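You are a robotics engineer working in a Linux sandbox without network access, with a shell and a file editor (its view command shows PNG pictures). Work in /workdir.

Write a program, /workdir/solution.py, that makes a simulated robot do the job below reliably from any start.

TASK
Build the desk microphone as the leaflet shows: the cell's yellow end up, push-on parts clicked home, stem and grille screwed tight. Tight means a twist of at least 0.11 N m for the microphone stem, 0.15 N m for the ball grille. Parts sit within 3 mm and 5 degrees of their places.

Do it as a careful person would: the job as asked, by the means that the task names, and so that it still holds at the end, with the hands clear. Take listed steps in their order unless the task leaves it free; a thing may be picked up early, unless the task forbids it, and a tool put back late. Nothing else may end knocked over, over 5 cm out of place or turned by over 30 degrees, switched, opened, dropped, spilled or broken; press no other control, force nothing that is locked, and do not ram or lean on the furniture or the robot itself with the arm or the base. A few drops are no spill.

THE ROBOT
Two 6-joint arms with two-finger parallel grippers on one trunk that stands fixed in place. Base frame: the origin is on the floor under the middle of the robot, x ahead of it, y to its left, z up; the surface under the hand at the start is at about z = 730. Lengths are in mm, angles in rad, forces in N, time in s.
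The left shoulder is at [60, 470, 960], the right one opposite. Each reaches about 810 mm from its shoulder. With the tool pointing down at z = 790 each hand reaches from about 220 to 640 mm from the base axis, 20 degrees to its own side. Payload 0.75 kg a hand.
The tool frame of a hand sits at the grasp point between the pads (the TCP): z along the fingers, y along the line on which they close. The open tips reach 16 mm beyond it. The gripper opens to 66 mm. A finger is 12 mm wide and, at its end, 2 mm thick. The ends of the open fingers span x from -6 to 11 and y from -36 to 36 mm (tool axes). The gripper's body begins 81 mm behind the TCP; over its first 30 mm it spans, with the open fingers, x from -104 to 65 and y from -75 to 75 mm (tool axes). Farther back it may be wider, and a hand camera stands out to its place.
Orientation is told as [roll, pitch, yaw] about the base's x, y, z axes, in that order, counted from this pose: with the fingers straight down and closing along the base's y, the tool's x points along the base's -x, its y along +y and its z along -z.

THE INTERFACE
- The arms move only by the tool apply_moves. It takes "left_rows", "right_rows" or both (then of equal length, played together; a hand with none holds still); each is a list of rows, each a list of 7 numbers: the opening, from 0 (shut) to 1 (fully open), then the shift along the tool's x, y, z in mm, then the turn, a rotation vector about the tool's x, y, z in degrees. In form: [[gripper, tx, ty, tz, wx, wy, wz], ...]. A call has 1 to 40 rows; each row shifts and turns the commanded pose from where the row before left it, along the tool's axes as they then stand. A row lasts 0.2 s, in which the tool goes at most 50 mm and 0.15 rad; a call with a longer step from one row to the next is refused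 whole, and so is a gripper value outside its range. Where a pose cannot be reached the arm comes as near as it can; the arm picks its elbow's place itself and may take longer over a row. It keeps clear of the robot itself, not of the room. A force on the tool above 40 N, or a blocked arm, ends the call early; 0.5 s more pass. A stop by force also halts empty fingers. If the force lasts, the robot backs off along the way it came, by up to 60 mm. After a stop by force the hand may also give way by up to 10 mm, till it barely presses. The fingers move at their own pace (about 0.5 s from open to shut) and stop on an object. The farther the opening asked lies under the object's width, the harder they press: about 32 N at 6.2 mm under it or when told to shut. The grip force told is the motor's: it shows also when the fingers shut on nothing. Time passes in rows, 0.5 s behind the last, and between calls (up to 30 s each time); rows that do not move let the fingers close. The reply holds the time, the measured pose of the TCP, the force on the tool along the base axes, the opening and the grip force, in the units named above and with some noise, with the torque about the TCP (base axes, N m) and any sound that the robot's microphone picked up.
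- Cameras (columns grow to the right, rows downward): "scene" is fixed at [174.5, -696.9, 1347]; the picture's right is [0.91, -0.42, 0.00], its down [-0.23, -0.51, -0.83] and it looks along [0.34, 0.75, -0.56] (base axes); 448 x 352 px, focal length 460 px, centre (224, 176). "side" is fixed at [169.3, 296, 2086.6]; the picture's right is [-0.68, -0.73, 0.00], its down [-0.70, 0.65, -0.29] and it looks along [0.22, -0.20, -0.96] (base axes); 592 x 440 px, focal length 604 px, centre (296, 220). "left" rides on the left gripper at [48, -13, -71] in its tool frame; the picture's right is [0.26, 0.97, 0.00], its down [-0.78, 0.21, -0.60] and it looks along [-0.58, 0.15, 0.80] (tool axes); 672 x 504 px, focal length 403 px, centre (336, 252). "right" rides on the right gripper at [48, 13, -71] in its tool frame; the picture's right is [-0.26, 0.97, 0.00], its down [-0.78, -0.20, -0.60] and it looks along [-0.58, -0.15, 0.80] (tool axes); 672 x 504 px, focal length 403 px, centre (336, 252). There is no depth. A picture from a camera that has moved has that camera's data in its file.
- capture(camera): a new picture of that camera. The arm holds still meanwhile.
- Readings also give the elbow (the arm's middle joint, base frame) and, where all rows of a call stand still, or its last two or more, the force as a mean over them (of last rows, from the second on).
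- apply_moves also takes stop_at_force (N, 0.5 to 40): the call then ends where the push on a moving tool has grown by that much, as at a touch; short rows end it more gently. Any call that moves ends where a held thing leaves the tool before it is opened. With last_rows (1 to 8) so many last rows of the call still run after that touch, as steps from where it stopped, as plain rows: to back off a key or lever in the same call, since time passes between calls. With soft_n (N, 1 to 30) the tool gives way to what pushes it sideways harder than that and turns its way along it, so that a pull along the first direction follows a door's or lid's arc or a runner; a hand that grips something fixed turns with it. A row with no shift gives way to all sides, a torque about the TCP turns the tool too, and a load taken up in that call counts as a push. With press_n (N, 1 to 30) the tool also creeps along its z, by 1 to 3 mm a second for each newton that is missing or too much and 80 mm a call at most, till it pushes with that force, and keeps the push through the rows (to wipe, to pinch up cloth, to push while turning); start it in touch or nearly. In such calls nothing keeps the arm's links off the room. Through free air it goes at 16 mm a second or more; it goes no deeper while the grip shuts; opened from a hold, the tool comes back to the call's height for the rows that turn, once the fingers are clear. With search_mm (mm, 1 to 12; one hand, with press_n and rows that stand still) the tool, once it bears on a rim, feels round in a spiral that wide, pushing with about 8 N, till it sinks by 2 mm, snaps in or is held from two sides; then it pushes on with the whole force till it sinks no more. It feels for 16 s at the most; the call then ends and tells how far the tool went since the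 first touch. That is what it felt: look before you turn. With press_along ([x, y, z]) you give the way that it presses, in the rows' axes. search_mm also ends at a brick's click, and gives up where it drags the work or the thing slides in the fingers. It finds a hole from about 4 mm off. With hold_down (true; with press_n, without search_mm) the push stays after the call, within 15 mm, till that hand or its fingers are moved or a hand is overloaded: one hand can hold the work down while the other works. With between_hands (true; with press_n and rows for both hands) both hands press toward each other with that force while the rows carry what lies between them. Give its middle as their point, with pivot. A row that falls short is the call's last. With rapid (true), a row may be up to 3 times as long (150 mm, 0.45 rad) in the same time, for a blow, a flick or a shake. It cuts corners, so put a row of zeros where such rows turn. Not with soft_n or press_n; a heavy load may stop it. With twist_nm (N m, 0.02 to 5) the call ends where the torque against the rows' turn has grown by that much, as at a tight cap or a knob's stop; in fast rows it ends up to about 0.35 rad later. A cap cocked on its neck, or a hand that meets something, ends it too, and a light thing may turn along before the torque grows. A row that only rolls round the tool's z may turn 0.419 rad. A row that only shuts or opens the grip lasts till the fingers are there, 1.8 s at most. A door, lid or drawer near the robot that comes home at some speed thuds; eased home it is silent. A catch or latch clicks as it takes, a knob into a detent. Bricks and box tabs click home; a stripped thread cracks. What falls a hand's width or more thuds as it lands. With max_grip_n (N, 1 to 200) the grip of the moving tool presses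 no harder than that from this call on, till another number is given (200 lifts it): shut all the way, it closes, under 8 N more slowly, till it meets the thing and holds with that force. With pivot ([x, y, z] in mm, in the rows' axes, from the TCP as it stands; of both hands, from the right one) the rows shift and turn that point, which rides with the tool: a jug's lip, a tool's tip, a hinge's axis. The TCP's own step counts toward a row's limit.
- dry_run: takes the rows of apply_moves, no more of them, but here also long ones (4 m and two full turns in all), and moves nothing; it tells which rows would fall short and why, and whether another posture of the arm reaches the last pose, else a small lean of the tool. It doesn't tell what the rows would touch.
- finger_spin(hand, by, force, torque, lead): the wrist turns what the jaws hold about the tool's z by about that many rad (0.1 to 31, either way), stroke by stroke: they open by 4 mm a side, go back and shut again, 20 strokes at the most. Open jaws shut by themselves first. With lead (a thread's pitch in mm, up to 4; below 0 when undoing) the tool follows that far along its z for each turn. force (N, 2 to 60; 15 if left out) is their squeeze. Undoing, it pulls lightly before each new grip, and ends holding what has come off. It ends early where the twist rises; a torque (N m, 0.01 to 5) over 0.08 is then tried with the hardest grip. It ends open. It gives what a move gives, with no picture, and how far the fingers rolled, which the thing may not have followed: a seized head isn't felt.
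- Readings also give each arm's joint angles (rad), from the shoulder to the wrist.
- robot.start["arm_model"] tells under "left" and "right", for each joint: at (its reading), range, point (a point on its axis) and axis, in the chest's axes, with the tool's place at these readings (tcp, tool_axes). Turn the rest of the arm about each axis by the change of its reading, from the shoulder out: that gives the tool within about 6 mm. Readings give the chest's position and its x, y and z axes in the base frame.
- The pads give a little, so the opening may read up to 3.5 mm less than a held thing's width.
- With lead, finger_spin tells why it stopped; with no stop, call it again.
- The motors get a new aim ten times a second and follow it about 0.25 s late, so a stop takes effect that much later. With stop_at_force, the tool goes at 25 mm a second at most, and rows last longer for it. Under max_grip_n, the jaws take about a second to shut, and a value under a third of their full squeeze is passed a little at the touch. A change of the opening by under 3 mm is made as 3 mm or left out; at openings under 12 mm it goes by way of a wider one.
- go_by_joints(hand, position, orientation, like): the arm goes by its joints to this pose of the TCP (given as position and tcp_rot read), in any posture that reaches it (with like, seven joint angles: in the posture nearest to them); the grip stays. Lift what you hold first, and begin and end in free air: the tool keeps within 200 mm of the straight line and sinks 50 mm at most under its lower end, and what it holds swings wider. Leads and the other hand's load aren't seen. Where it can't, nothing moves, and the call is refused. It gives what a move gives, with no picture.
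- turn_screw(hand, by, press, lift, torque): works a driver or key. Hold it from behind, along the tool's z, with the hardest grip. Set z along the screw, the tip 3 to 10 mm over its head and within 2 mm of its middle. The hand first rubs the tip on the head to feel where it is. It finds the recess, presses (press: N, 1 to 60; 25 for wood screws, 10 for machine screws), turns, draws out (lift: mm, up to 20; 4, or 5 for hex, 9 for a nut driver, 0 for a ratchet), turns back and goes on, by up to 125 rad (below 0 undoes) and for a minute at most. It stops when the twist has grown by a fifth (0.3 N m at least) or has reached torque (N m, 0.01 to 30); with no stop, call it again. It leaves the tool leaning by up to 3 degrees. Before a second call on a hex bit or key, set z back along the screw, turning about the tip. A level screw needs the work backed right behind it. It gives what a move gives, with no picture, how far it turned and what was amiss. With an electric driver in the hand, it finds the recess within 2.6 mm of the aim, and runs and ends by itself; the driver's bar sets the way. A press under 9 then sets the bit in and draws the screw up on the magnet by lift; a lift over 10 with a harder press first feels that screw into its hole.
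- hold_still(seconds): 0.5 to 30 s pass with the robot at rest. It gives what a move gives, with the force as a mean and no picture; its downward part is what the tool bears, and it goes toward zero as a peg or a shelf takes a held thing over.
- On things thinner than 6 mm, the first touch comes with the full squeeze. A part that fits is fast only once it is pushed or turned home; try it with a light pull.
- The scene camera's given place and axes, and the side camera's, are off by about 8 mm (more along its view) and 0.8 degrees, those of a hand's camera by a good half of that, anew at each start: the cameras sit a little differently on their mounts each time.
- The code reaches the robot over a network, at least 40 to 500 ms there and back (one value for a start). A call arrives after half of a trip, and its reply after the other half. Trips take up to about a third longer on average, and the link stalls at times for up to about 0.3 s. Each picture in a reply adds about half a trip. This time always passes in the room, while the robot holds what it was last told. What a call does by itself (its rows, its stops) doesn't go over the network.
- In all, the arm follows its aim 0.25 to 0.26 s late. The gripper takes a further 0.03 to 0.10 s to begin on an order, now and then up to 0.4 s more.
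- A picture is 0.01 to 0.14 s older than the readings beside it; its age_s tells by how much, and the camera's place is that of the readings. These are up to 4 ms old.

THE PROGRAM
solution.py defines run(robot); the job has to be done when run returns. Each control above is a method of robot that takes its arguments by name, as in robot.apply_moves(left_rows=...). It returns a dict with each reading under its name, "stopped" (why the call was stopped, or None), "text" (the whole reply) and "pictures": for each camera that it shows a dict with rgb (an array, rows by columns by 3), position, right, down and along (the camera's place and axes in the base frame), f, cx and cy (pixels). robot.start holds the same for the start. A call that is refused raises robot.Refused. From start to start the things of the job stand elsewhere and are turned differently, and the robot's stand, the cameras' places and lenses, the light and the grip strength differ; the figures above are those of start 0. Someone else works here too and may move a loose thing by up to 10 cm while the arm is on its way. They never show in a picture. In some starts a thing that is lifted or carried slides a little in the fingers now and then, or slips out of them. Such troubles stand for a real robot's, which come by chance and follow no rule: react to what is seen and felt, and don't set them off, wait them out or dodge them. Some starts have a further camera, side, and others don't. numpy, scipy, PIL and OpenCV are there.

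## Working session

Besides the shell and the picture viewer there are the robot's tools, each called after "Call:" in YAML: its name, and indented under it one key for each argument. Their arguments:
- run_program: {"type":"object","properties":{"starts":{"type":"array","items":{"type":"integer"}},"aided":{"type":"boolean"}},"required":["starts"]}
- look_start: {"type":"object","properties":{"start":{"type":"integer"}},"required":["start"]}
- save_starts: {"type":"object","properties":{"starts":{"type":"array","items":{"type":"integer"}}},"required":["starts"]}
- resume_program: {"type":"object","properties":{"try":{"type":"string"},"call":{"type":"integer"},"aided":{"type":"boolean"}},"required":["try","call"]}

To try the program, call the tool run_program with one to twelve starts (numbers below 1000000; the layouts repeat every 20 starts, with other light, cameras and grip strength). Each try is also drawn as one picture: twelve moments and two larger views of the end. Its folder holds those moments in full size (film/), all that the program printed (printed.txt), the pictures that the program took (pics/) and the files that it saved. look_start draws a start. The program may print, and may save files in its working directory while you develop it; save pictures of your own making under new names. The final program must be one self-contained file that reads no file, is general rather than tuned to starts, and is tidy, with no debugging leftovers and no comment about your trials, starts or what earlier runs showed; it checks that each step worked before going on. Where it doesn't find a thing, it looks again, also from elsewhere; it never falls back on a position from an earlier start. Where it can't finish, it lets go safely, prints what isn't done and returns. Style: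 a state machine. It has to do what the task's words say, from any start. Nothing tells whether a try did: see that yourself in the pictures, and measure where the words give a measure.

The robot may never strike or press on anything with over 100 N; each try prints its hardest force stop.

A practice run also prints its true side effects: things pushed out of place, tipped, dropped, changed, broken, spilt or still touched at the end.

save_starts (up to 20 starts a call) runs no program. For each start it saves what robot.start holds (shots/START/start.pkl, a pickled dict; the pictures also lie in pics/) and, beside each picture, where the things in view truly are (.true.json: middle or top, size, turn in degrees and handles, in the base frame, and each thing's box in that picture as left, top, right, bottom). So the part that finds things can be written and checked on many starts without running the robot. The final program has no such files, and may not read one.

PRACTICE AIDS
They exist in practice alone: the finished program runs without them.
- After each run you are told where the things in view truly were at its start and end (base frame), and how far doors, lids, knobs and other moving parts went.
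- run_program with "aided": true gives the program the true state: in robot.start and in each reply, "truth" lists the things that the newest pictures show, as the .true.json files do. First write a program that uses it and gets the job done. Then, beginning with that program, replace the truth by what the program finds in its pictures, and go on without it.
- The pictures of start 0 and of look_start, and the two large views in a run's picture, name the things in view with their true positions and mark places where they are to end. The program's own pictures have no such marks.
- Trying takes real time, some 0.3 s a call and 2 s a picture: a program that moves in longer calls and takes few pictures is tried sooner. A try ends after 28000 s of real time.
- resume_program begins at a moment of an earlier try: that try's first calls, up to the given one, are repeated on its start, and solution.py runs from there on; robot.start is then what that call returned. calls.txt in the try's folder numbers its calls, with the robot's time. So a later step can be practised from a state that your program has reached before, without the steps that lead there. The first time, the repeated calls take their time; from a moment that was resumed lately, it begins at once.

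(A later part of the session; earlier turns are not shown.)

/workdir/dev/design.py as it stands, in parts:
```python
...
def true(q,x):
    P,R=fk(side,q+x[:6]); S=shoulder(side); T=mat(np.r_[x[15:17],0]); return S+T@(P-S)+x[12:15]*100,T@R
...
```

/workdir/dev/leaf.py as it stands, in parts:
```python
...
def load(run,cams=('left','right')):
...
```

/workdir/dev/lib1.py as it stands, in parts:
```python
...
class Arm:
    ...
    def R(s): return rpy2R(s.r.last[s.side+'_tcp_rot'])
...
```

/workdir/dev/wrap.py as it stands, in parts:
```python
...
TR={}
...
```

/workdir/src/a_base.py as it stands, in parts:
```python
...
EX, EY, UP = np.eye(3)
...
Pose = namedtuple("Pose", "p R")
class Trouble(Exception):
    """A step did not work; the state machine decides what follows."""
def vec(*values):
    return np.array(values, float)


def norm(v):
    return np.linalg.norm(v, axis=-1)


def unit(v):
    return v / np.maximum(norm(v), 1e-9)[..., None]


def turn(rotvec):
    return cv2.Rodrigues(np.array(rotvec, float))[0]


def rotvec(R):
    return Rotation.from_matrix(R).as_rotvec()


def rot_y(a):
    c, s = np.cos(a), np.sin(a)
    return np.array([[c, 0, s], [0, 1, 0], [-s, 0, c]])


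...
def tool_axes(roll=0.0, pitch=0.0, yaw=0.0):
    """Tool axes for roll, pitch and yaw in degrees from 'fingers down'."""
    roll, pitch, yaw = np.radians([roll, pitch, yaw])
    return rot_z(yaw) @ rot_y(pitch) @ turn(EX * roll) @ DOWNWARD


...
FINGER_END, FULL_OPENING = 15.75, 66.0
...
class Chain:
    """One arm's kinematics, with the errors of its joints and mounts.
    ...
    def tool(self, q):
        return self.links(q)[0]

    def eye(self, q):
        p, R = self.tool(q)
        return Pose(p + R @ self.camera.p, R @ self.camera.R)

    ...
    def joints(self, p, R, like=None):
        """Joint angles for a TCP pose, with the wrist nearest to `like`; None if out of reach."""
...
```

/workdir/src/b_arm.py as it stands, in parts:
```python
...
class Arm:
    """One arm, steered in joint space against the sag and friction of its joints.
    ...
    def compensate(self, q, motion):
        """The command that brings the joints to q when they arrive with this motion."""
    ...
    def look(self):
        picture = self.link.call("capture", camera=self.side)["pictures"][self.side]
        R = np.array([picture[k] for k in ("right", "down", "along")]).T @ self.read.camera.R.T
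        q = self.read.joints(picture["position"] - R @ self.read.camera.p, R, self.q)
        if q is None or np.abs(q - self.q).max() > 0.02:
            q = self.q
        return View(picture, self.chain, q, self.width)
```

Call:
run_program:
  starts: [0,1,2,3,4,5,6,7,8,9]
  aided: true

```text
start 0: the program ran to its end; ended at 83 s after 58 calls; force stops 0; side effects: none; picture: runs/024_start0/film.png
truly, at the start (base frame, mm): microphone cell middle [504.0, -329.0, 765.0], turned 100.0 degrees; channel colour ring middle [367.0, -157.0, 745.0], turned 122.0 degrees; gain wheel knob middle [432.0, 282.0, 748.0], turned -44.0 degrees; talk button cap middle [339.0, 24.0, 748.0], turned -111.0 degrees; microphone stem middle [364.0, 361.0, 750.0], turned 39.0 degrees; microphone barrel middle [356.0, 130.0, 756.0], turned 9.0 degrees; ball grille middle [572.0, -218.0, 768.0], turned -110.0 degrees; microphone capsule middle [393.0, -57.0, 753.0], turned 159.0 degrees; microphone base middle [473.0, 50.0, 758.0], turned -90.0 degrees; microphone work board middle [528.0, 50.0, 750.0], turned -90.0 degrees; microphone leaflet middle [692.0, 50.0, 873.0], turned -90.0 degrees
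truly, at the end (base frame, mm): microphone cell middle [504.0, -329.0, 765.0], turned 100.0 degrees; channel colour ring middle [367.0, -157.0, 745.0], turned 122.0 degrees; gain wheel knob middle [432.0, 282.0, 748.0], turned -44.0 degrees; talk button cap middle [339.0, 24.0, 748.0], turned -111.0 degrees; microphone stem middle [364.0, 361.0, 750.0], turned 39.0 degrees; microphone barrel middle [356.0, 130.0, 756.0], turned 9.0 degrees; ball grille middle [572.0, -218.0, 768.0], turned -110.0 degrees; microphone capsule middle [393.0, -57.0, 753.0], turned 159.0 degrees
left (380, 320, 1060, -25, -50, -15) [  2.   2.  -5. -16.   1.  12.]
left (280, 270, 880, -25, -30, -20) [ -0.  -5.  -0. -25.   3.  20.]
left (270, 220, 870, 20, -30, -45) [ -1.  -5.  -2.  10.   1. -13.]
left (270, 180, 980, 15, -50, -55) [  1.   8.  -2. -13.  -3.  12.]
right (380, 320, 1060, -25, -50, -15) [  1.  -2.   3. -10.   3.   9.]
right (400, 80, 880, -5, -35, -55) [ 1.  5. -4. -5.  3. 10.]
right (360, 220, 960, 40, 0, -75) [ 2.  2. -6. 12.  3. -1.]
right (270, 220, 870, 20, -30, -45) [ -2.  -8.  -1.  18.   5. -24.]
right (400, 50, 1040, -10, -50, 20) [ 3. -3.  3.  9. -1. -7.]
right (350, 230, 1060, 0, 20, -80) [ -0.   5. -12.   6.   3.  10.]

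start 1: the program ran to its end; ended at 77 s after 58 calls; force stops 0; side effects: none; picture: runs/024_start1/film.png
truly, at the start (base frame, mm): microphone cell middle [501.0, -209.0, 765.0], turned -35.0 degrees; channel colour ring middle [339.0, -434.0, 745.0], turned 14.0 degrees; gain wheel knob middle [424.0, 266.0, 748.0], turned -56.0 degrees; talk button cap middle [378.0, 150.0, 748.0], turned 151.0 degrees; microphone stem middle [535.0, 208.0, 750.0], turned -117.0 degrees; microphone barrel middle [303.0, 257.0, 756.0], turned -4.0 degrees; ball grille middle [315.0, -235.0, 768.0], turned -74.0 degrees; microphone capsule middle [293.0, -88.0, 753.0], turned 137.0 degrees; microphone base middle [423.0, -100.0, 758.0], turned -90.0 degrees; microphone work board middle [478.0, -100.0, 750.0], turned -90.0 degrees; microphone leaflet middle [642.0, -100.0, 873.0], turned -90.0 degrees
truly, at the end (base frame, mm): microphone cell middle [501.0, -209.0, 765.0], turned -35.0 degrees; channel colour ring middle [339.0, -434.0, 745.0], turned 14.0 degrees; gain wheel knob middle [424.0, 266.0, 748.0], turned -56.0 degrees; talk button cap middle [378.0, 150.0, 748.0], turned 151.0 degrees; microphone stem middle [535.0, 208.0, 750.0], turned -117.0 degrees; microphone barrel middle [303.0, 257.0, 756.0], turned -4.0 degrees; ball grille middle [315.0, -235.0, 768.0], turned -74.0 degrees; microphone capsule middle [293.0, -88.0, 753.0], turned 137.0 degrees
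left (280, 270, 880, -25, -30, -20) [ -8.   4. -11. -24.   7.  15.]
left (400, 80, 880, -5, -35, -55) [ 0. -9. 10.  4.  4.  0.]
left (270, 220, 870, 20, -30, -45) [ -2.  -0.  -9.  15.   1. -16.]
left (400, 50, 1040, -10, -50, 20) [-5. -0. 10.  1. -6.  0.]
left (310, 60, 1030, 0, 20, 0) [  2.   4.  -3. -10.  -2.  -1.]
left (350, 230, 1060, 0, 20, -80) [ 0.  3. -9.  2. -1. -0.]
right (380, 320, 1060, -25, -50, -15) [  7.   3.  -7. -16.   2.  12.]
right (280, 270, 880, -25, -30, -20) [  4.  12. -10.   7.  -4.  -4.]
right (400, 80, 880, -5, -35, -55) [  1. -12.  17.  -3.   2.   2.]
right (400, 60, 1040, -35, 5, -25) [  0.   8. -10.  -6.   5.   1.]
right (360, 220, 960, 40, 0, -75) [  6.   4. -10.   8.   9.   3.]
right (270, 220, 870, 20, -30, -45) [ -5.   1.  -6.  14.  -1. -18.]
right (270, 180, 980, 15, -50, -55) [  2.   1.   0.  24.   8. -19.]
right (400, 50, 1040, -10, -50, 20) [-1. -5. 13.  7. -8. -3.]
right (350, 230, 1060, 0, 20, -80) [ -2.   2. -11.   1.   3.   3.]
right (320, 180, 1050, 0, 20, -20) [  4.   9. -12.  -3.   7.  -4.]
right (320, 390, 1040, 0, 20, -10) [ -3.   8. -13.   1.  -0.  -2.]
right (300, 500, 1030, 0, 20, -20) [ 9. -4. -1.  5. -1. 13.]

start 2: the program ran to its end; ended at 82 s after 58 calls; force stops 0; side effects: none; picture: runs/024_start2/film.png
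truly, at the start (base frame, mm): microphone cell middle [324.0, -19.0, 765.0], turned -107.0 degrees; channel colour ring middle [319.0, -293.0, 745.0], turned -103.0 degrees; gain wheel knob middle [525.0, 195.0, 748.0], turned 148.0 degrees; talk button cap middle [409.0, 322.0, 748.0], turned 71.0 degrees; microphone stem middle [305.0, 279.0, 750.0], turned -114.0 degrees; microphone barrel middle [400.0, 250.0, 756.0], turned -81.0 degrees; ball grille middle [543.0, -322.0, 768.0], turned 130.0 degrees; microphone capsule middle [464.0, -160.0, 753.0], turned -147.0 degrees; microphone base middle [423.0, -50.0, 758.0], turned -90.0 degrees; microphone work board middle [478.0, -50.0, 750.0], turned -90.0 degrees; microphone leaflet middle [642.0, -50.0, 873.0], turned -90.0 degrees
truly, at the end (base frame, mm): microphone cell middle [324.0, -19.0, 765.0], turned -107.0 degrees; channel colour ring middle [319.0, -293.0, 745.0], turned -103.0 degrees; gain wheel knob middle [525.0, 195.0, 748.0], turned 148.0 degrees; talk button cap middle [409.0, 322.0, 748.0], turned 71.0 degrees; microphone stem middle [305.0, 279.0, 750.0], turned -114.0 degrees; microphone barrel middle [400.0, 250.0, 756.0], turned -81.0 degrees; ball grille middle [543.0, -322.0, 768.0], turned 130.0 degrees; microphone capsule middle [464.0, -160.0, 753.0], turned -147.0 degrees
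left (380, 320, 1060, -25, -50, -15) [ -0.   2.  -3. -17.   8.  10.]
left (400, 80, 880, -5, -35, -55) [ 1. -8.  9. -5.  6.  8.]
left (400, 60, 1040, -35, 5, -25) [  0.  -4.   1. -11.   2.  -1.]
left (360, 220, 960, 40, 0, -75) [-2.  4. -9. 11.  4. -4.]
left (270, 220, 870, 20, -30, -45) [ -3.   1.  -2.   8.  -2. -10.]
right (380, 320, 1060, -25, -50, -15) [  1.   1.  -5. -12.   2.   6.]
right (400, 60, 1040, -35, 5, -25) [-1.  1.  3. -9. -0. -4.]
right (270, 220, 870, 20, -30, -45) [ -6.  -2.  -2.   7.   0. -15.]

start 3: the program ran to its end; ended at 92 s after 58 calls; force stops 0; side effects: none; picture: runs/024_start3/film.png
truly, at the start (base frame, mm): microphone cell middle [360.0, -150.0, 765.0], turned 176.0 degrees; channel colour ring middle [468.0, -262.0, 745.0], turned 94.0 degrees; gain wheel knob middle [487.0, 57.0, 748.0], turned -53.0 degrees; talk button cap middle [364.0, -74.0, 748.0], turned 66.0 degrees; microphone stem middle [353.0, 307.0, 750.0], turned -121.0 degrees; microphone barrel middle [442.0, 128.0, 756.0], turned 8.0 degrees; ball grille middle [556.0, -270.0, 768.0], turned 96.0 degrees; microphone capsule middle [510.0, -390.0, 753.0], turned -26.0 degrees; microphone base middle [473.0, -50.0, 758.0], turned -90.0 degrees; microphone work board middle [528.0, -50.0, 750.0], turned -90.0 degrees; microphone leaflet middle [692.0, -50.0, 873.0], turned -90.0 degrees
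truly, at the end (base frame, mm): microphone cell middle [360.0, -150.0, 765.0], turned 176.0 degrees; channel colour ring middle [468.0, -262.0, 745.0], turned 94.0 degrees; gain wheel knob middle [487.0, 57.0, 748.0], turned -53.0 degrees; talk button cap middle [364.0, -74.0, 748.0], turned 66.0 degrees; microphone stem middle [353.0, 307.0, 750.0], turned -121.0 degrees; microphone barrel middle [442.0, 128.0, 756.0], turned 8.0 degrees; ball grille middle [556.0, -270.0, 768.0], turned 96.0 degrees; microphone capsule middle [510.0, -390.0, 753.0], turned -26.0 degrees
left (280, 270, 880, -25, -30, -20) [-11.  -1.  -2. -17.   9.   8.]
left (400, 80, 880, -5, -35, -55) [ 1. -7. -2. -8. 10.  7.]
left (360, 220, 960, 40, 0, -75) [-1.  2. -9.  9.  2. -9.]
left (270, 220, 870, 20, -30, -45) [  1.  -2.  -8.  16.   7. -17.]
left (270, 180, 980, 15, -50, -55) [  8.   8. -11.   8.   8.  -5.]
right (380, 320, 1060, -25, -50, -15) [ -6.  -2.  -7. -17.  12.  13.]
right (400, 80, 880, -5, -35, -55) [ -3.  -4.   7.   8.   2. -12.]
right (360, 220, 960, 40, 0, -75) [ -4.   7. -12.  11.   1.  -1.]
right (270, 220, 870, 20, -30, -45) [ 6.  0. -8. 10.  6. -5.]
right (270, 180, 980, 15, -50, -55) [  6.  -7.  -4.  21.  12. -24.]
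right (320, 390, 1040, 0, 20, -10) [ 8. -2. -0.  3. -1. 10.]

start 4: the program ran to its end; ended at 75 s after 58 calls; force stops 0; side effects: none; picture: runs/024_start4/film.png
truly, at the start (base frame, mm): microphone cell middle [467.0, 22.0, 765.0], turned -75.0 degrees; channel colour ring middle [387.0, -350.0, 745.0], turned 45.0 degrees; gain wheel knob middle [451.0, 276.0, 748.0], turned 14.0 degrees; talk button cap middle [457.0, 225.0, 748.0], turned 69.0 degrees; microphone stem middle [420.0, 82.0, 750.0], turned 119.0 degrees; microphone barrel middle [321.0, 233.0, 756.0], turned 45.0 degrees; ball grille middle [431.0, -449.0, 768.0], turned -85.0 degrees; microphone capsule middle [291.0, -384.0, 753.0], turned 120.0 degrees; microphone base middle [423.0, -100.0, 758.0], turned -90.0 degrees; microphone work board middle [478.0, -100.0, 750.0], turned -90.0 degrees; microphone leaflet middle [642.0, -100.0, 873.0], turned -90.0 degrees
truly, at the end (base frame, mm): microphone cell middle [467.0, 22.0, 765.0], turned -75.0 degrees; channel colour ring middle [387.0, -350.0, 745.0], turned 45.0 degrees; gain wheel knob middle [451.0, 276.0, 748.0], turned 14.0 degrees; talk button cap middle [457.0, 225.0, 748.0], turned 69.0 degrees; microphone stem middle [420.0, 82.0, 750.0], turned 119.0 degrees; microphone barrel middle [321.0, 233.0, 756.0], turned 45.0 degrees; ball grille middle [431.0, -449.0, 768.0], turned -85.0 degrees; microphone capsule middle [291.0, -384.0, 753.0], turned 120.0 degrees
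left (380, 320, 1060, -25, -50, -15) [  0.   6.  -5. -13.   7.  12.]
left (400, 80, 880, -5, -35, -55) [ 1. -4. 10.  4. -0. -1.]
left (360, 220, 960, 40, 0, -75) [-3.  1. -4.  9. -0.  2.]
left (270, 220, 870, 20, -30, -45) [ -2.   1.  -5.   8.   1. -12.]
left (270, 180, 980, 15, -50, -55) [ 3.  1. -2.  8.  1. -9.]
left (400, 50, 1040, -10, -50, 20) [ 4. -6. 12.  5. -4.  3.]
right (380, 320, 1060, -25, -50, -15) [ -0.   1.  -7. -23.  10.  16.]
right (360, 220, 960, 40, 0, -75) [ -1.  -2.  -3.  11.  -1. -10.]
right (270, 220, 870, 20, -30, -45) [ -3.  -2.  -4.  12.   0. -19.]
right (270, 180, 980, 15, -50, -55) [  1.  -0.  -2.  18.  -2. -17.]
right (320, 180, 1050, 0, 20, -20) [-1. -0.  1. -6. -1. -9.]

start 5: the program ran to its end; ended at 82 s after 58 calls; force stops 0; side effects: none; picture: runs/024_start5/film.png
truly, at the start (base frame, mm): microphone cell middle [315.0, -240.0, 765.0], turned 123.0 degrees; channel colour ring middle [496.0, -143.0, 745.0], turned -10.0 degrees; gain wheel knob middle [401.0, 316.0, 748.0], turned 76.0 degrees; talk button cap middle [350.0, -128.0, 748.0], turned -48.0 degrees; microphone stem middle [352.0, 328.0, 750.0], turned 140.0 degrees; microphone barrel middle [321.0, 139.0, 756.0], turned -126.0 degrees; ball grille middle [466.0, -317.0, 768.0], turned -21.0 degrees; microphone capsule middle [416.0, -125.0, 753.0], turned -9.0 degrees; microphone base middle [423.0, 0.0, 758.0], turned -90.0 degrees; microphone work board middle [478.0, 0.0, 750.0], turned -90.0 degrees; microphone leaflet middle [642.0, 0.0, 873.0], turned -90.0 degrees
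truly, at the end (base frame, mm): microphone cell middle [315.0, -240.0, 765.0], turned 123.0 degrees; channel colour ring middle [496.0, -143.0, 745.0], turned -10.0 degrees; gain wheel knob middle [401.0, 316.0, 748.0], turned 76.0 degrees; talk button cap middle [350.0, -128.0, 748.0], turned -48.0 degrees; microphone stem middle [352.0, 328.0, 750.0], turned 140.0 degrees; microphone barrel middle [321.0, 139.0, 756.0], turned -126.0 degrees; ball grille middle [466.0, -317.0, 768.0], turned -21.0 degrees; microphone capsule middle [416.0, -125.0, 753.0], turned -9.0 degrees
left (380, 320, 1060, -25, -50, -15) [ -1.   1.  -2. -12.   2.   9.]
left (280, 270, 880, -25, -30, -20) [  3.  -4. -13. -46.   3.  45.]
left (360, 220, 960, 40, 0, -75) [-4.  2. -7. 11.  4. -2.]
left (270, 180, 980, 15, -50, -55) [  7.   8.   3. -16.   1.  25.]
left (400, 50, 1040, -10, -50, 20) [ -2.  -2.  13.   3. -10.  -4.]
left (310, 60, 1030, 0, 20, 0) [ 0.  4. -4. -9. -1.  5.]
right (380, 320, 1060, -25, -50, -15) [  2.  -2.   2. -10.   3.   6.]
right (280, 270, 880, -25, -30, -20) [-19.   3.   4.  11.   8. -35.]
right (270, 220, 870, 20, -30, -45) [ -2.  -3.  -5.  13.   2. -12.]
right (270, 180, 980, 15, -50, -55) [  3.   7. -10.  25.   8. -16.]
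right (400, 50, 1040, -10, -50, 20) [ -1.  -5.   2.   8.   1. -11.]

start 6: the program ran to its end; ended at 85 s after 58 calls; force stops 0; side effects: none; picture: runs/024_start6/film.png
truly, at the start (base frame, mm): microphone cell middle [458.0, -102.0, 765.0], turned 99.0 degrees; channel colour ring middle [382.0, -187.0, 745.0], turned 142.0 degrees; gain wheel knob middle [457.0, 441.0, 748.0], turned 125.0 degrees; talk button cap middle [564.0, 356.0, 748.0], turned -31.0 degrees; microphone stem middle [441.0, 348.0, 750.0], turned -59.0 degrees; microphone barrel middle [517.0, 257.0, 756.0], turned -11.0 degrees; ball grille middle [531.0, -271.0, 768.0], turned 171.0 degrees; microphone capsule middle [554.0, -118.0, 753.0], turned -32.0 degrees; microphone base middle [473.0, 100.0, 758.0], turned -90.0 degrees; microphone work board middle [528.0, 100.0, 750.0], turned -90.0 degrees; microphone leaflet middle [692.0, 100.0, 873.0], turned -90.0 degrees
truly, at the end (base frame, mm): microphone cell middle [458.0, -102.0, 765.0], turned 99.0 degrees; channel colour ring middle [382.0, -187.0, 745.0], turned 142.0 degrees; gain wheel knob middle [457.0, 441.0, 748.0], turned 125.0 degrees; talk button cap middle [564.0, 356.0, 748.0], turned -31.0 degrees; microphone stem middle [441.0, 348.0, 750.0], turned -59.0 degrees; microphone barrel middle [517.0, 257.0, 756.0], turned -11.0 degrees; ball grille middle [531.0, -271.0, 768.0], turned 171.0 degrees; microphone capsule middle [554.0, -118.0, 753.0], turned -32.0 degrees
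left (380, 320, 1060, -25, -50, -15) [ -4.   3.  -4. -10.   5.   3.]
left (280, 270, 880, -25, -30, -20) [ -8.  -6.  -6. -29.   8.  19.]
left (400, 60, 1040, -35, 5, -25) [-3. -3.  9. -6. -7. -4.]
left (360, 220, 960, 40, 0, -75) [-4.  2. -7. 13. -3. -2.]
left (400, 50, 1040, -10, -50, 20) [-1. -3. 10.  4. -8. -3.]
left (300, 500, 1030, 0, 20, -20) [ -1.   8. -11.  -1.  -1.   3.]
right (280, 270, 880, -25, -30, -20) [ -5.   7.  -0.  14.   1. -23.]
right (360, 220, 960, 40, 0, -75) [-2. -1. -7. 15. -0. -6.]
right (270, 180, 980, 15, -50, -55) [  1.   5.  -2.  17.  -1. -13.]
right (320, 390, 1040, 0, 20, -10) [ 6. -9.  9. -2. -7.  5.]

start 7: the program ran to its end; ended at 74 s after 58 calls; force stops 0; side effects: none; picture: runs/024_start7/film.png
truly, at the start (base frame, mm): microphone cell middle [273.0, -244.0, 765.0], turned -122.0 degrees; channel colour ring middle [443.0, -199.0, 745.0], turned 25.0 degrees; gain wheel knob middle [414.0, 202.0, 748.0], turned -179.0 degrees; talk button cap middle [380.0, 450.0, 748.0], turned 30.0 degrees; microphone stem middle [318.0, 461.0, 750.0], turned -161.0 degrees; microphone barrel middle [278.0, 253.0, 756.0], turned -166.0 degrees; ball grille middle [297.0, -23.0, 768.0], turned -120.0 degrees; microphone capsule middle [282.0, -139.0, 753.0], turned -119.0 degrees; microphone base middle [373.0, 100.0, 758.0], turned -90.0 degrees; microphone work board middle [428.0, 100.0, 750.0], turned -90.0 degrees; microphone leaflet middle [592.0, 100.0, 873.0], turned -90.0 degrees
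truly, at the end (base frame, mm): microphone cell middle [273.0, -244.0, 765.0], turned -122.0 degrees; channel colour ring middle [443.0, -199.0, 745.0], turned 25.0 degrees; gain wheel knob middle [414.0, 202.0, 748.0], turned -179.0 degrees; talk button cap middle [380.0, 450.0, 748.0], turned 30.0 degrees; microphone stem middle [318.0, 461.0, 750.0], turned -161.0 degrees; microphone barrel middle [278.0, 253.0, 756.0], turned -166.0 degrees; ball grille middle [297.0, -23.0, 768.0], turned -120.0 degrees; microphone capsule middle [282.0, -139.0, 753.0], turned -119.0 degrees; microphone base middle [373.0, 100.0, 758.0], turned -90.0 degrees
left (380, 320, 1060, -25, -50, -15) [-2.  5. -6. -9.  5.  1.]
left (400, 60, 1040, -35, 5, -25) [ 2. -0.  3. -9. -1. -8.]
left (360, 220, 960, 40, 0, -75) [ -4.   1.  -8.  13.   0. -10.]
left (400, 50, 1040, -10, -50, 20) [ 6. -3.  9.  4. -5. -0.]
left (320, 180, 1050, 0, 20, -20) [  2.   9. -12.  -5.   8.  -5.]
left (320, 390, 1040, 0, 20, -10) [ 13.   5. -10.  -2.  -0.  11.]
left (300, 500, 1030, 0, 20, -20) [ 7. -6.  6.  4. -8. 11.]
right (380, 320, 1060, -25, -50, -15) [  2.  -0.  -4. -16.   6.   9.]
right (280, 270, 880, -25, -30, -20) [ -6.   2.  -2.   2.   1. -14.]
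right (360, 220, 960, 40, 0, -75) [-4. -1. -6. 13. -2. -7.]
right (270, 220, 870, 20, -30, -45) [  1.  -3.  -4.  16.   1. -14.]
right (270, 180, 980, 15, -50, -55) [  2.   0.  -4.  27.   0. -24.]
right (400, 50, 1040, -10, -50, 20) [ 3. -7. 11.  6. -4. -5.]
right (320, 390, 1040, 0, 20, -10) [11. -1.  1. -0. -9.  7.]

start 8: the program ran to its end; ended at 77 s after 58 calls; force stops 0; side effects: none; picture: runs/024_start8/film.png
truly, at the start (base frame, mm): microphone cell middle [422.0, -274.0, 765.0], turned -163.0 degrees; channel colour ring middle [307.0, -46.0, 745.0], turned 21.0 degrees; gain wheel knob middle [374.0, 242.0, 748.0], turned 15.0 degrees; talk button cap middle [316.0, 81.0, 748.0], turned 116.0 degrees; microphone stem middle [302.0, 349.0, 750.0], turned 125.0 degrees; microphone barrel middle [469.0, 441.0, 756.0], turned -153.0 degrees; ball grille middle [505.0, -196.0, 768.0], turned 141.0 degrees; microphone capsule middle [486.0, -269.0, 753.0], turned 73.0 degrees; microphone base middle [423.0, 100.0, 758.0], turned -90.0 degrees; microphone work board middle [478.0, 100.0, 750.0], turned -90.0 degrees; microphone leaflet middle [642.0, 100.0, 873.0], turned -90.0 degrees
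truly, at the end (base frame, mm): microphone cell middle [422.0, -274.0, 765.0], turned -163.0 degrees; channel colour ring middle [307.0, -46.0, 745.0], turned 21.0 degrees; gain wheel knob middle [374.0, 242.0, 748.0], turned 15.0 degrees; talk button cap middle [316.0, 81.0, 748.0], turned 116.0 degrees; microphone stem middle [302.0, 349.0, 750.0], turned 125.0 degrees; microphone barrel middle [469.0, 441.0, 756.0], turned -153.0 degrees; ball grille middle [505.0, -196.0, 768.0], turned 141.0 degrees; microphone capsule middle [486.0, -269.0, 753.0], turned 73.0 degrees
left (380, 320, 1060, -25, -50, -15) [  5.  15. -14.  -8.  -1.   3.]
left (400, 80, 880, -5, -35, -55) [ 1. -3. 10.  5. -1. -5.]
left (270, 220, 870, 20, -30, -45) [ -3. -11.   5.  10.  -2. -17.]
left (270, 180, 980, 15, -50, -55) [ -1. -12.   1.  25.  -1. -24.]
left (400, 50, 1040, -10, -50, 20) [ 3.  0.  2.  9. -2. -4.]
left (310, 60, 1030, 0, 20, 0) [ -4.   6. -10.  -3.   7.   1.]
left (320, 390, 1040, 0, 20, -10) [ -2.   4. -11.  -4.   0.  -2.]
right (380, 320, 1060, -25, -50, -15) [  6.  10.  -7. -10.  -2.   4.]
right (280, 270, 880, -25, -30, -20) [  4.  16.  -7.  25.  -4. -27.]
right (400, 80, 880, -5, -35, -55) [ 3. -4.  9.  0. -2.  2.]
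right (400, 60, 1040, -35, 5, -25) [-2.  6. -9. -3.  5.  1.]
right (360, 220, 960, 40, 0, -75) [ -2.   0. -10.  15.   2.  -5.]
right (270, 180, 980, 15, -50, -55) [ -2.  -3.  -5.  22.  -1. -25.]
right (320, 390, 1040, 0, 20, -10) [ -6.   8. -18.  -3.   4.  -7.]
right (300, 500, 1030, 0, 20, -20) [ 6. -0. -4.  2.  2. 10.]

start 9: the program ran to its end; ended at 85 s after 58 calls; force stops 0; side effects: none; picture: runs/024_start9/film.png
truly, at the start (base frame, mm): microphone cell middle [374.0, -396.0, 765.0], turned 154.0 degrees; channel colour ring middle [428.0, -196.0, 745.0], turned 57.0 degrees; gain wheel knob middle [549.0, 72.0, 748.0], turned -37.0 degrees; talk button cap middle [414.0, 215.0, 748.0], turned 132.0 degrees; microphone stem middle [486.0, 113.0, 750.0], turned -166.0 degrees; microphone barrel middle [374.0, 290.0, 756.0], turned 49.0 degrees; ball grille middle [554.0, -313.0, 768.0], turned -136.0 degrees; microphone capsule middle [488.0, 50.0, 753.0], turned 174.0 degrees; microphone base middle [473.0, -50.0, 758.0], turned -90.0 degrees; microphone work board middle [528.0, -50.0, 750.0], turned -90.0 degrees; microphone leaflet middle [692.0, -50.0, 873.0], turned -90.0 degrees
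truly, at the end (base frame, mm): microphone cell middle [374.0, -396.0, 765.0], turned 154.0 degrees; channel colour ring middle [428.0, -196.0, 745.0], turned 57.0 degrees; gain wheel knob middle [549.0, 72.0, 748.0], turned -37.0 degrees; talk button cap middle [414.0, 215.0, 748.0], turned 132.0 degrees; microphone stem middle [486.0, 113.0, 750.0], turned -166.0 degrees; microphone barrel middle [374.0, 290.0, 756.0], turned 49.0 degrees; ball grille middle [554.0, -313.0, 768.0], turned -136.0 degrees; microphone capsule middle [488.0, 50.0, 753.0], turned 174.0 degrees
left (380, 320, 1060, -25, -50, -15) [ -2.   0.  -7. -13.  11.   9.]
left (280, 270, 880, -25, -30, -20) [-13.   2.  -7. -15.   9.   3.]
left (400, 80, 880, -5, -35, -55) [ -3.   4.   8.  12.  -2. -13.]
left (400, 60, 1040, -35, 5, -25) [ -2.  -4.   9.  -5.  -1. -11.]
left (270, 180, 980, 15, -50, -55) [ -1.  -3.  -2.  12.  -0. -14.]
left (400, 50, 1040, -10, -50, 20) [  2.  -5.  12.   5. -10.  -3.]
left (310, 60, 1030, 0, 20, 0) [  3. -12.  18. -10. -10.  -5.]
right (380, 320, 1060, -25, -50, -15) [ -0.  -2.  -4. -18.  11.  13.]
right (400, 80, 880, -5, -35, -55) [ 0.  3.  7. 12. -1. -9.]
right (270, 220, 870, 20, -30, -45) [ -1.  -3.  -6.  19.   6. -22.]
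right (270, 180, 980, 15, -50, -55) [ -1.   4.  -2.  13.   0. -11.]
right (300, 500, 1030, 0, 20, -20) [ -1. -12.   3.   5.  -1.   3.]
```

```bash
cd /workdir; cat > dev/ld.py <<'E'
import sys,glob,pickle,os,time
for f in sorted(glob.glob('/workdir/src/*.py')): exec(compile(open(f).read(),f,'exec'))
np.set_printoptions(suppress=True,linewidth=220,precision=2)
def things(o):
    t=o['truth']; t=t['things'] if isinstance(t,dict) else t
    return {a['name'].split()[-1]:a for a in t}
def getlog(run): return pickle.load(open(f'/workdir/runs/{run}/log.pkl','rb'))
class Fake: pass
def armat(o,side):
    l=Fake(); l.readings=o; return Arm(l,side)
def tile(ims,cols,out='/workdir/v/a.png'):
    h=max(i.shape[0] for i in ims); w=max(i.shape[1] for i in ims)
    ims=[cv2.copyMakeBorder(i,0,h-i.shape[0],0,w-i.shape[1],0) for i in ims]
    while len(ims)%cols: ims.append(ims[0]*0)
    cv2.imwrite(out,np.vstack([np.hstack(ims[r:r+cols]) for r in range(0,len(ims),cols)]))
E
cat > dev/t.py <<'E'
from ld import *
for s in range(10):
  log=getlog(f'024_start{s}')
  for side in ('left','right'):
    g=[e for e in log if e['name']=='go_by_joints' and e['args']['hand']==side][0]
    A=armat(log[0]['out'],side); ch=A.read
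    req=Pose(np.array(g['args']['position']),tool_axes(*np.degrees(g['args']['orientation']))); got=armat(g['out'],side).pose; st=A.pose
    steps=[]; T=Pose(np.zeros(3),np.eye(3))
    for e in log:
        if e['name']=='apply_moves' and side+'_rows' in e['args']:
            for r in e['args'][side+'_rows']: T=Pose(T.p+T.R@r[1:4],T.R@turn(np.radians(r[4:])))
            steps.append((T,armat(e['out'],side).q))
    def res(x,P0=req):
        out=[]; prev=A.q
        for T,q in steps:
            R0=turn(x[3:]/1000)@P0.R; qa=ch.joints(P0.p+x[:3]+R0@T.p,R0@T.R,q); out.append((A.compensate(q,(q-prev)/5)-qa)*1e3); prev=q
        return np.array(out)
    r=least_squares(lambda x:res(x).ravel(),np.zeros(6),loss='soft_l1',f_scale=3)
    print(s,side[0],'fit',r.x.round(1),'got',np.r_[got.p-req.p,rotvec(got.R@req.R.T)*1e3].round(1),'rms',res(r.x).std(0).round(1),res(np.zeros(6)).std(0).round(1)[[0,3]])
print(g['out']['text'][:300])
E
cd dev; python t.py
```

```text
0 l fit [ 0.1  0.8 -0.2  3.1  1.9  2.2] got [ -1.1   1.  -10.9  18.1  20.6   0.8] rms [4.6 3.2 3.8 7.2 3.7 8. ] [4.5 8.8]
0 r fit [-0.1  0.2  0.9  1.5  1.3 -1.6] got [ -1.4  -1.8 -11.1 -26.1  19.8   0.1] rms [3.3 3.7 4.6 5.9 3.2 6.8] [3.5 7.7]
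1 l fit [ 0.1  0.5  0.1  2.3  0.7 -1.8] got [ -0.5   0.5 -10.   27.1  16.8  -0.1] rms [4.1 3.8 6.1 5.7 3.7 5.7] [4.4 8.3]
1 r fit [-0.2  0.8 -0.9 -2.4  5.2  1.3] got [ -0.9  -1.2 -11.4 -25.   19.1   0. ] rms [4.  6.6 9.5 7.9 4.9 8.1] [4.2 9.2]
2 l fit [ 0.1  0.1 -0.2  1.2  1.4  0.9] got [ -1.6   1.5 -10.7  20.7  22.7  -0. ] rms [2.6 3.4 5.5 5.7 3.8 5.1] [2.7 6.9]
2 r fit [ 0.  -0.3 -0.7 -1.4  1.6  0.8] got [ -0.5  -0.7  -9.7 -20.9  17.2  -0. ] rms [4.9 2.4 4.2 5.3 2.5 6.5] [5.1 5.6]
3 l fit [ 0.5  0.6  0.9  0.7 -0.4 -0.6] got [ -1.3   1.5 -10.5  23.3  18.3  -0.1] rms [5.  4.  5.8 5.6 5.1 4.9] [5.3 8.1]
3 r fit [-0.8 -0.2 -1.2 -0.8  6.2 -1.9] got [ -1.7  -1.6 -10.8 -21.1  23.    0. ] rms [5.2 4.8 5.8 7.1 5.5 7.6] [5.6 8.8]
4 l fit [-0.4 -0.1 -0.8  1.9  3.1 -0.6] got [ -0.3   1.  -11.7  31.7  15.4  -0.1] rms [2.8 3.  5.1 4.  2.8 4.6] [2.8 6.1]
4 r fit [-0.6 -0.4 -0.9 -3.2  4.1  1.5] got [ -2.3  -2.1 -11.  -22.5  24.7  -0. ] rms [2.7 2.3 2.8 6.6 3.6 6.7] [2.8 9.6]
5 l fit [-0.1 -0.2 -0.3  2.2  0.9  0.1] got [ -1.    1.3 -11.   23.7  18.3  -0. ] rms [ 3.8  4.9  6.5 11.6  4.6 12.2] [ 3.6 13.1]
5 r fit [-0.2 -0.1 -0.3 -0.4  5.3 -0.2] got [  0.1   0.  -11.5 -25.5  14.3  -0. ] rms [ 6.9  3.9  5.   7.5  4.2 12.8] [6.7 8.5]
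6 l fit [ 0.5  1.1 -0.   3.7  1.2  0.2] got [-2.5  1.3 -9.7 14.6 24.1 -0.7] rms [3.4 3.  5.2 5.6 3.8 5.8] [3.3 8.9]
6 r fit [-0.4 -0.2 -0.4 -0.8  2.3  1.4] got [ -0.1  -0.3 -11.9 -27.   15.9  -0.1] rms [5.1 4.2 5.  7.3 3.1 9.5] [5.3 7.4]
7 l fit [ 0.4 -0.2 -0.3  0.9  0.9 -1.1] got [-2.2  1.3 -7.  14.  22.2 -0.1] rms [4.8 3.8 6.2 5.7 4.1 5.4] [5.  5.7]
7 r fit [-1.1 -0.4 -0.9 -1.7  6.1  2.9] got [  0.3   0.9 -13.3 -27.   15.    1.5] rms [3.9 3.4 4.8 7.2 4.2 8.5] [4.3 9.7]
8 l fit [-0.2  0.1 -1.4  2.4  5.  -1.7] got [ -1.4   1.2 -10.   18.   21.8   0.1] rms [3.2 6.  6.8 5.3 2.5 6.3] [3.2 8. ]
8 r fit [ 0.2 -0.  -0.2 -1.2  2.5  1.6] got [ -0.   -0.3 -11.1 -29.5  17.   -0.8] rms [ 3.4  6.2  6.2 10.5  3.9 10.3] [3.6 9.6]
9 l fit [-1.   0.9 -2.7  5.   5.2 -3. ] got [  0.2  -0.8 -13.   27.4  15.1  -0.1] rms [2.8 4.3 4.8 5.4 4.3 4.7] [3.7 8. ]
9 r fit [-0.8  0.2 -1.  -0.4  4.9  0. ] got [ -1.3  -0.6  -9.4 -11.4  22.6   0.1] rms [3.4 4.1 4.4 6.6 4.6 7. ] [2.9 9.1]
clock: 5.3
left_position: [252.9, 420.4, 1020.2]
left_tcp_rot: [0.003, -0.004, -0.264]
left_ft_force: [3.2, -1.9, 1.8]
left_wrist_torque: [0.04, -0.01, 0.04]
left_width: 66.0
left_grasp_force: 0.0
left_joint angles: [0.255, -0.529, 0.0, 2.197, -0.003, 1.471, -0.01]
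left_elbow: [-36.9, 495.1, 1249.0]
```

```bash
cd /workdir; cat > src/c_view.py <<'E'


# ---------------------------------------------------------------- pictures

def finger_corners(width, depth):
    """Corners of the +y finger's cross-section this far behind its end (tool axes)."""
    return np.array([[x, width / 2 + y, FINGER_END - depth]
                     for x in (8.06 + 0.206 * depth, -1.75 - 0.349 * depth)
                     for y in (0.096 * depth, 2.07 + 0.429 * depth)])


def sample(image, uv, border=cv2.BORDER_REPLICATE):
    """The image's values at pixel positions of any array shape."""
    flat = np.clip(uv, -1e4, 1e4).astype(np.float32).reshape(-1, 2)
    padded = np.vstack([flat, np.zeros((-len(flat) % 1024 or 1024, 2), np.float32)]).reshape(-1, 1024, 2)
    values = cv2.remap(image, padded, None, cv2.INTER_LINEAR, borderMode=border)
    return values.reshape(-1, *image.shape[2:])[:len(flat)].reshape(*uv.shape[:-1], *image.shape[2:])


class View:
    """A hand camera's picture and the arm posture that it was taken in."""

    def __init__(self, picture, chain, q, width):
        self.rgb = np.ascontiguousarray(picture["rgb"], np.uint8)
        self.focal, self.centre = picture["f"], vec(picture["cx"], picture["cy"]) - 0.5
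        self.q, self.width = q, width
        self.place(chain)

    def place(self, chain):
        """Sets the camera's pose by these kinematics and masks the hand's own fingers."""
        self.side, self.eye, self.tool = chain.side, chain.eye(self.q), chain.tool(self.q)
        self.unhidden = np.ones(self.rgb.shape[:2], np.float32)
        root = vec(29, self.width / 2 + 30, -46)
        corners = np.vstack([finger_corners(self.width, 0), finger_corners(self.width, 68), root])
        for mirror in (1, -1):
            outline = self.project(self.tool.p + (corners * (1, mirror, 1)) @ self.tool.R.T)
            cv2.fillConvexPoly(self.unhidden, cv2.convexHull(outline.round().astype(np.int32)), 0)
        self.unhidden = cv2.erode(self.unhidden, np.ones((7, 7)))

    def project(self, points):
        local = (points - self.eye.p) @ self.eye.R
        return local[..., :2] / np.maximum(local[..., 2:], 1.0) * self.focal + self.centre

    def rays(self, uv):
        local = (uv - self.centre) / self.focal
        return unit(np.concatenate([local, np.ones_like(local[..., :1])], -1)) @ self.eye.R.T

    def on_level(self, uv, z):
        """Where the rays through these pixels meet a level plane."""
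        rays = self.rays(uv)
        return self.eye.p + rays * (z - self.eye.p[2]) / np.minimum(rays[..., 2:], -0.05)

    def shows(self, uv):
        return sample(self.unhidden, uv, cv2.BORDER_CONSTANT) > 0.99
E
cat > src/d_calib.py <<'E'


# ------------------------------------------------------------- calibration
# The leaflet is flat and rich in detail.  Marks matched between pictures of it,
# from varied postures of both arms, give the errors of joints and mounts.

LEAFLET_LEAN, LEAFLET_SIZE, LEAFLET_FOOT_Z = np.radians(30), (420.0, 297.0), 746.0
LEAFLET_AXES = rot_y(LEAFLET_LEAN) @ np.array([-EY, UP, -EX]).T      # across, up the sheet, facing
ERROR_SPREAD = np.repeat([0.006, 0.04, 6, 0.07, 4, 0.008], [2, 1, 3, 5, 3, 3])


def sheet_points(foot_x, coordinates):
    return vec(foot_x, 0, LEAFLET_FOOT_Z) + coordinates @ LEAFLET_AXES[:, :2].T


def flatten(view, foot_x):
    """The view as seen square on to the leaflet's plane: grey image, mask and source pixels."""
    grid = np.stack(np.meshgrid(np.arange(-400, 400, 0.8), np.arange(-50, 360, 0.8)), -1)
    uv = view.project(sheet_points(foot_x, grid))
    grey = sample(cv2.cvtColor(view.rgb, cv2.COLOR_RGB2GRAY), uv)
    mask = cv2.erode(view.shows(uv).astype(np.uint8), np.ones((13, 13)))
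    white = np.percentile(grey[mask > 0], 90) if mask.any() else 255
    return np.clip(grey * (230.0 / max(white, 20)), 0, 255).astype(np.uint8), mask, uv.astype(np.float32)


def match_marks(views, foot_x, tolerance):
    """Rows [view a, view b, pixel in a, pixel in b] of marks that lie on one plane."""
    sift, matcher, marks, rows = cv2.SIFT_create(700), cv2.BFMatcher(), [], []
    for view in views:
        grey, mask, uv = flatten(view, foot_x)
        keys, descriptors = sift.detectAndCompute(grey, mask)
        places = np.array([k.pt for k in keys]).reshape(-1, 2) - 0.25
        marks.append((places, descriptors, sample(uv, places)))
    for a, b in itertools.combinations(range(len(views)), 2):
        if min(len(marks[a][0]), len(marks[b][0])) < 20:
            continue
        pairs = np.array([(m.queryIdx, m.trainIdx) for m, n in matcher.knnMatch(marks[a][1], marks[b][1], k=2)
                          if m.distance < 0.75 * n.distance]).reshape(-1, 2)
        if len(pairs) < 15:
            continue
        _, agree = cv2.findHomography(marks[a][0][pairs[:, 0]], marks[b][0][pairs[:, 1]], cv2.RANSAC, tolerance)
        if agree is not None and agree.sum() >= 15:
            pairs = pairs[agree.ravel() > 0]
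            pairs = pairs[::len(pairs) // 60 + 1]
            rows += [[a, b, *marks[a][2][i], *marks[b][2][j]] for i, j in pairs]
    return np.array(rows).reshape(-1, 6)


def calibrate(views):
    """Returns both arms' chains and the x of the leaflet's foot."""
    def chains(x):
        return {"left": Chain("left", x[:17] * ERROR_SPREAD), "right": Chain("right", x[17:34] * ERROR_SPREAD)}

    def misfit(x):
        arms = chains(x)
        places, axes = map(np.array, zip(*[arms[view.side].eye(view.q) for view in views]))
        rays = np.einsum("nij,nj->ni", axes[first], directions)
        height = (places[first] - sheet_points(x[34], np.zeros(2))) @ LEAFLET_AXES[:, 2]
        points = places[first] - rays * (height / (rays @ LEAFLET_AXES[:, 2]))[:, None]
        local = np.einsum("nij,ni->nj", axes[second], points - places[second])
        return local[:, :2] / local[:, 2:] * focal - (marks[:, 4:] - centre)

    x, focal, centre = np.r_[np.zeros(34), 570], views[0].focal, views[0].centre
    for tolerance, scales in ((2.0, (50, 5, 1)), (1.5, (0.5,))):
        marks = match_marks(views, x[34], tolerance)
        if len(marks) < 300:
            raise Trouble("the leaflet was not seen well enough to calibrate the arms")
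        first, second = marks[:, :2].T.astype(int)
        directions = np.c_[(marks[:, 2:4] - centre) / focal, np.ones(len(marks))]
        for scale in scales:
            for _ in range(3):
                weight = 0.5 / np.sqrt(1 + (norm(misfit(x)) / scale) ** 2)[:, None] / scale
                x = least_squares(lambda x: np.r_[(misfit(x) * weight).ravel(), x[:34]], x,
                                  method="lm", max_nfev=3 * len(x)).x
        for view in views:
            view.place(chains(x)[view.side])
    if np.median(norm(misfit(x))) > 1.0:
        raise Trouble("the calibration does not fit the pictures")
    calibrate.debug = (marks, misfit(x))
    return chains(x), x[34]
E
cat >> dev/ld.py <<'E'
def getviews(log,chains=None):
    out=[]; TR={}
    for i,e in enumerate(log):
        if 'left_position' in e['out']: last=e['out']
        if e['out'].get('truth'): TR={**TR,**things(e['out'])}
        if e['name']=='capture':
            for c,p in e['out']['pictures'].items():
                p=dict(p); p['rgb']=cv2.imdecode(p['png'],1)[:,:,::-1]
                A=armat(last,c); A.link.call=lambda *a,**k:{'pictures':{c:p}}
                if chains: A.chain=chains[c]
                v=A.look(); v.i=i; v.truth=TR; v.seen=things(e['out']) if e['out'].get('truth') else {}; out.append(v)
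    return out
def static_truth(s):
    import json
    T={}
    for f in glob.glob(f'/workdir/shots/{s%20}/pics/*.true.json'):
        for t in json.load(open(f))['things']: T[t['name'].split()[-1]]=t
    return T
E
cat > dev/t.py <<'E'
from ld import *
fits=pickle.load(open('fits.pkl','rb')); ims=[]; out={}
for s in range(10):
    vs=getviews(getlog(f'024_start{s}')); cv=vs[:8]+vs[13:21]; t=time.time()
    ch,x0=calibrate(cv); m,r=calibrate.debug; b=static_truth(s)['base']['centre']; out[s]=({k:c.errors for k,c in ch.items()},x0)
    print(s,'t',round(time.time()-t,1),'n',len(m),'med',np.median(norm(r)).round(2),'x0-base',round(x0-b[0],1),np.bincount(m[:,:2].astype(int).ravel(),minlength=16))
    for k,c in ch.items():
        e=c.errors; print('   ',k[0],np.degrees(e[:3]).round(1),e[3:6].round(1),np.degrees(e[6:11]).round(2),e[11:14].round(1),np.degrees(e[14:]).round(2))
        if (s,k) in fits: x=fits[s,k]; print('  old',np.degrees(np.r_[x[15:17],x[0]*c.sign]).round(1),(x[12:15]*100).round(1),np.degrees(x[1:6]).round(2),(x[6:9]*100).round(1),np.degrees(x[9:12]).round(2))
    F=[flatten(v,x0) for v in cv]; w=sum(f[1].astype(float) for f in F); ims.append((sum(f[0]*f[1].astype(float) for f in F)/np.maximum(w,1)).astype(np.uint8)[::-1])
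pickle.dump(out,open('cal24.pkl','wb')); tile(ims[:2]+ims[7:9],2)
E
cd dev; python t.py
```

```text
0 t 6.9 n 4726 med 0.38 x0-base 119.7 [647 690 282 450 640 686 691 579 692 638 494 495 626 618 641 583]
    l [ 0.2 -0.1  0.3] [ 5.9 -1.5  1.7] [ 0.07  0.24  1.68  2.27 -1.01] [-2.5 -0.2  5.3] [-0.01 -0.09  0.02]
  old [-0.  -0.2  0.5] [8.4 1.  1.5] [ 0.29  0.18  1.72  2.31 -1.11] [-2.4 -0.2  5.3] [-0.04 -0.12  0.  ]
    r [-0.5 -0.4  2.4] [-5.9  1.5 -1.7] [ 0.25  0.09 -7.52 -0.35  0.96] [-0.2  0.6 -2.3] [-0.41 -0.31  0.  ]
  old [-0.4 -0.5  2.4] [-1.6  5.9  0.5] [ 0.51  0.06 -7.55 -0.28  1.05] [-0.2  1.3 -3.3] [-0.33 -0.27 -0.01]
1 t 7.7 n 5086 med 0.92 x0-base 121.8 [659 703 554 623 736 705 729 435 661 696 454 500 719 703 706 589]
    l [0.5 0.6 0.1] [ 2.8 -2.1 -0.7] [-0.88  0.63  0.47  1.18  8.81] [ 3.5  0.2 -1.7] [ 0.45 -0.28 -0.13]
    r [-0.5  0.7  0.2] [-2.8  2.1  0.7] [-0.72  0.61 -0.8  -0.43  0.64] [-3.3  2.1 10.3] [ 0.07 -0.36 -0.02]
2 t 7.2 n 5231 med 0.47 x0-base 125.0 [678 733 538 509 711 755 746 616 632 750 497 543 711 706 703 634]
    l [0.2 0.6 0.4] [ 4.9 -0.3  0.1] [-0.62  0.1   1.21  0.75 -3.64] [-0.4 -0.5 -4.4] [0.3  0.32 0.05]
    r [-0.4  0.4 -0.7] [-4.9  0.3 -0.1] [-0.35 -0.28  1.64 -1.3  -1.46] [-4.3 -1.2  2.5] [ 0.03 -0.79 -0.02]
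3 t 7.1 n 4909 med 0.28 x0-base 117.7 [706 722 489 496 645 752 682 575 609 671 336 525 684 692 662 572]
    l [ 0.2 -0.1  0.4] [-1.2 -1.7  1. ] [-0.08  0.21  0.92  0.91  1.56] [3.1 4.3 4.6] [ 0.02 -0.25 -0.08]
    r [-0.2  0.2  0.4] [ 1.2  1.7 -1. ] [-0.65  0.73 -1.68  1.22 -1.88] [ 1.5 -0.2 -3.8] [-0.17  0.37 -0.02]
4 t 6.8 n 4472 med 0.36 x0-base 125.4 [577 641 565 473 679 650 677 506 576 619 152 314 694 612 666 543]
    l [-0.1 -0.2  0.6] [-1.3  0.4  0.9] [ 0.25  0.07  2.36 -1.09  1.05] [-5.8 -0.4  3.2] [-0.34 -0.29  0.01]
    r [ 0.1  0.3 -0.1] [ 1.3 -0.4 -0.9] [-0.1  -0.35 -0.16  0.83 -3.55] [ 5.8  3.  -4.3] [ 0.57  0.3  -0.06]
5 t 7.3 n 5236 med 0.52 x0-base 123.1 [649 740 521 554 720 731 716 594 694 691 449 629 717 751 740 576]
    l [0.3 0.  1.1] [-2.9 -3.1  3.4] [ 0.18 -0.64  4.18 -0.36  2.12] [ 2.5  4.3 -4.1] [-0.35 -0.12 -0.08]
  old [-0.3  0.2  1.4] [-5.4  2.3 -0.2] [ 0.32 -0.84  4.13 -0.29  2.3 ] [ 1.8  3.3 -4.7] [-0.49 -0.07 -0.02]
    r [-0.3 -0.4  1.8] [ 2.9  3.1 -3.4] [-0.04  0.34 -7.03  1.66 -2.65] [ 2.1  1.6 -4. ] [-0.21  0.2  -0.05]
  old [-0.4 -0.5  2.1] [5.2 7.1 1.5] [ 0.54  0.13 -7.04  1.73 -2.66] [ 2.1  2.4 -4.3] [-0.03  0.23 -0.01]
6 t 7.1 n 4986 med 0.37 x0-base 125.2 [654 725 296 499 682 693 710 664 709 681 499 567 730 673 701 489]
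    l [ 0.1 -0.1 -0.1] [-1.8 -1.7  2.2] [ 0.39 -0.38  0.42 -0.94 -0.79] [ 1.7 -7.4 -2.4] [-0.49 -0.05  0.09]
    r [-0.2 -0.6  1.2] [ 1.8  1.7 -2.2] [ 0.57 -0.21 -4.51  0.62  3.38] [ 2.9  2.1 -0.5] [-0.23  0.3   0.03]
7 t 7.0 n 4386 med 0.69 x0-base 128.0 [524 539 398 362 676 641 600 568 523 425 591 536 614 631 581 563]
    l [-0.2  0.2  0.2] [2.1 0.  0.8] [-0.43  0.32  1.15 -1.24  1.19] [-8.   1.2 -3. ] [-0.09 -0.17 -0.  ]
    r [ 0.1  0.2 -0.3] [-2.1 -0.  -0.8] [-0.16 -0.04  0.49 -1.75  0.38] [ 3.5  3.3 -2. ] [-0.09 -0.13 -0.02]
8 t 7.0 n 4782 med 0.44 x0-base 125.7 [682 667 337 379 680 673 627 647 622 667 544 567 719 617 669 467]
    l [ 0.1  0.4 -0.7] [-6.9  0.3  1.1] [-0.27 -0.21 -1.87 -2.93 -3.02] [ 3.3 -3.9 -1.2] [0.03 0.39 0.07]
    r [ 0.1 -0.   0.2] [ 6.9 -0.3 -1.1] [ 0.43 -0.74 -0.51  1.9  -0.23] [ 2.9 -1.2 -2.9] [ 0.24 -0.33  0.02]
9 t 6.4 n 5265 med 0.31 x0-base 128.9 [663 761 571 595 667 743 659 626 665 721 489 528 710 734 747 651]
    l [-0.   0.1 -0. ] [4.1 0.2 1.4] [-0.05 -0.06  0.19 -0.77 -2.99] [ 1.4 -0.1 -0.8] [-0.2  -0.55  0.04]
    r [-0.1  0.5  0.8] [-4.1 -0.2 -1.4] [-0.27 -0.75 -2.49 -2.37  1.35] [-4.5  1.9 -0.2] [-0.4   0.26 -0.02]
```

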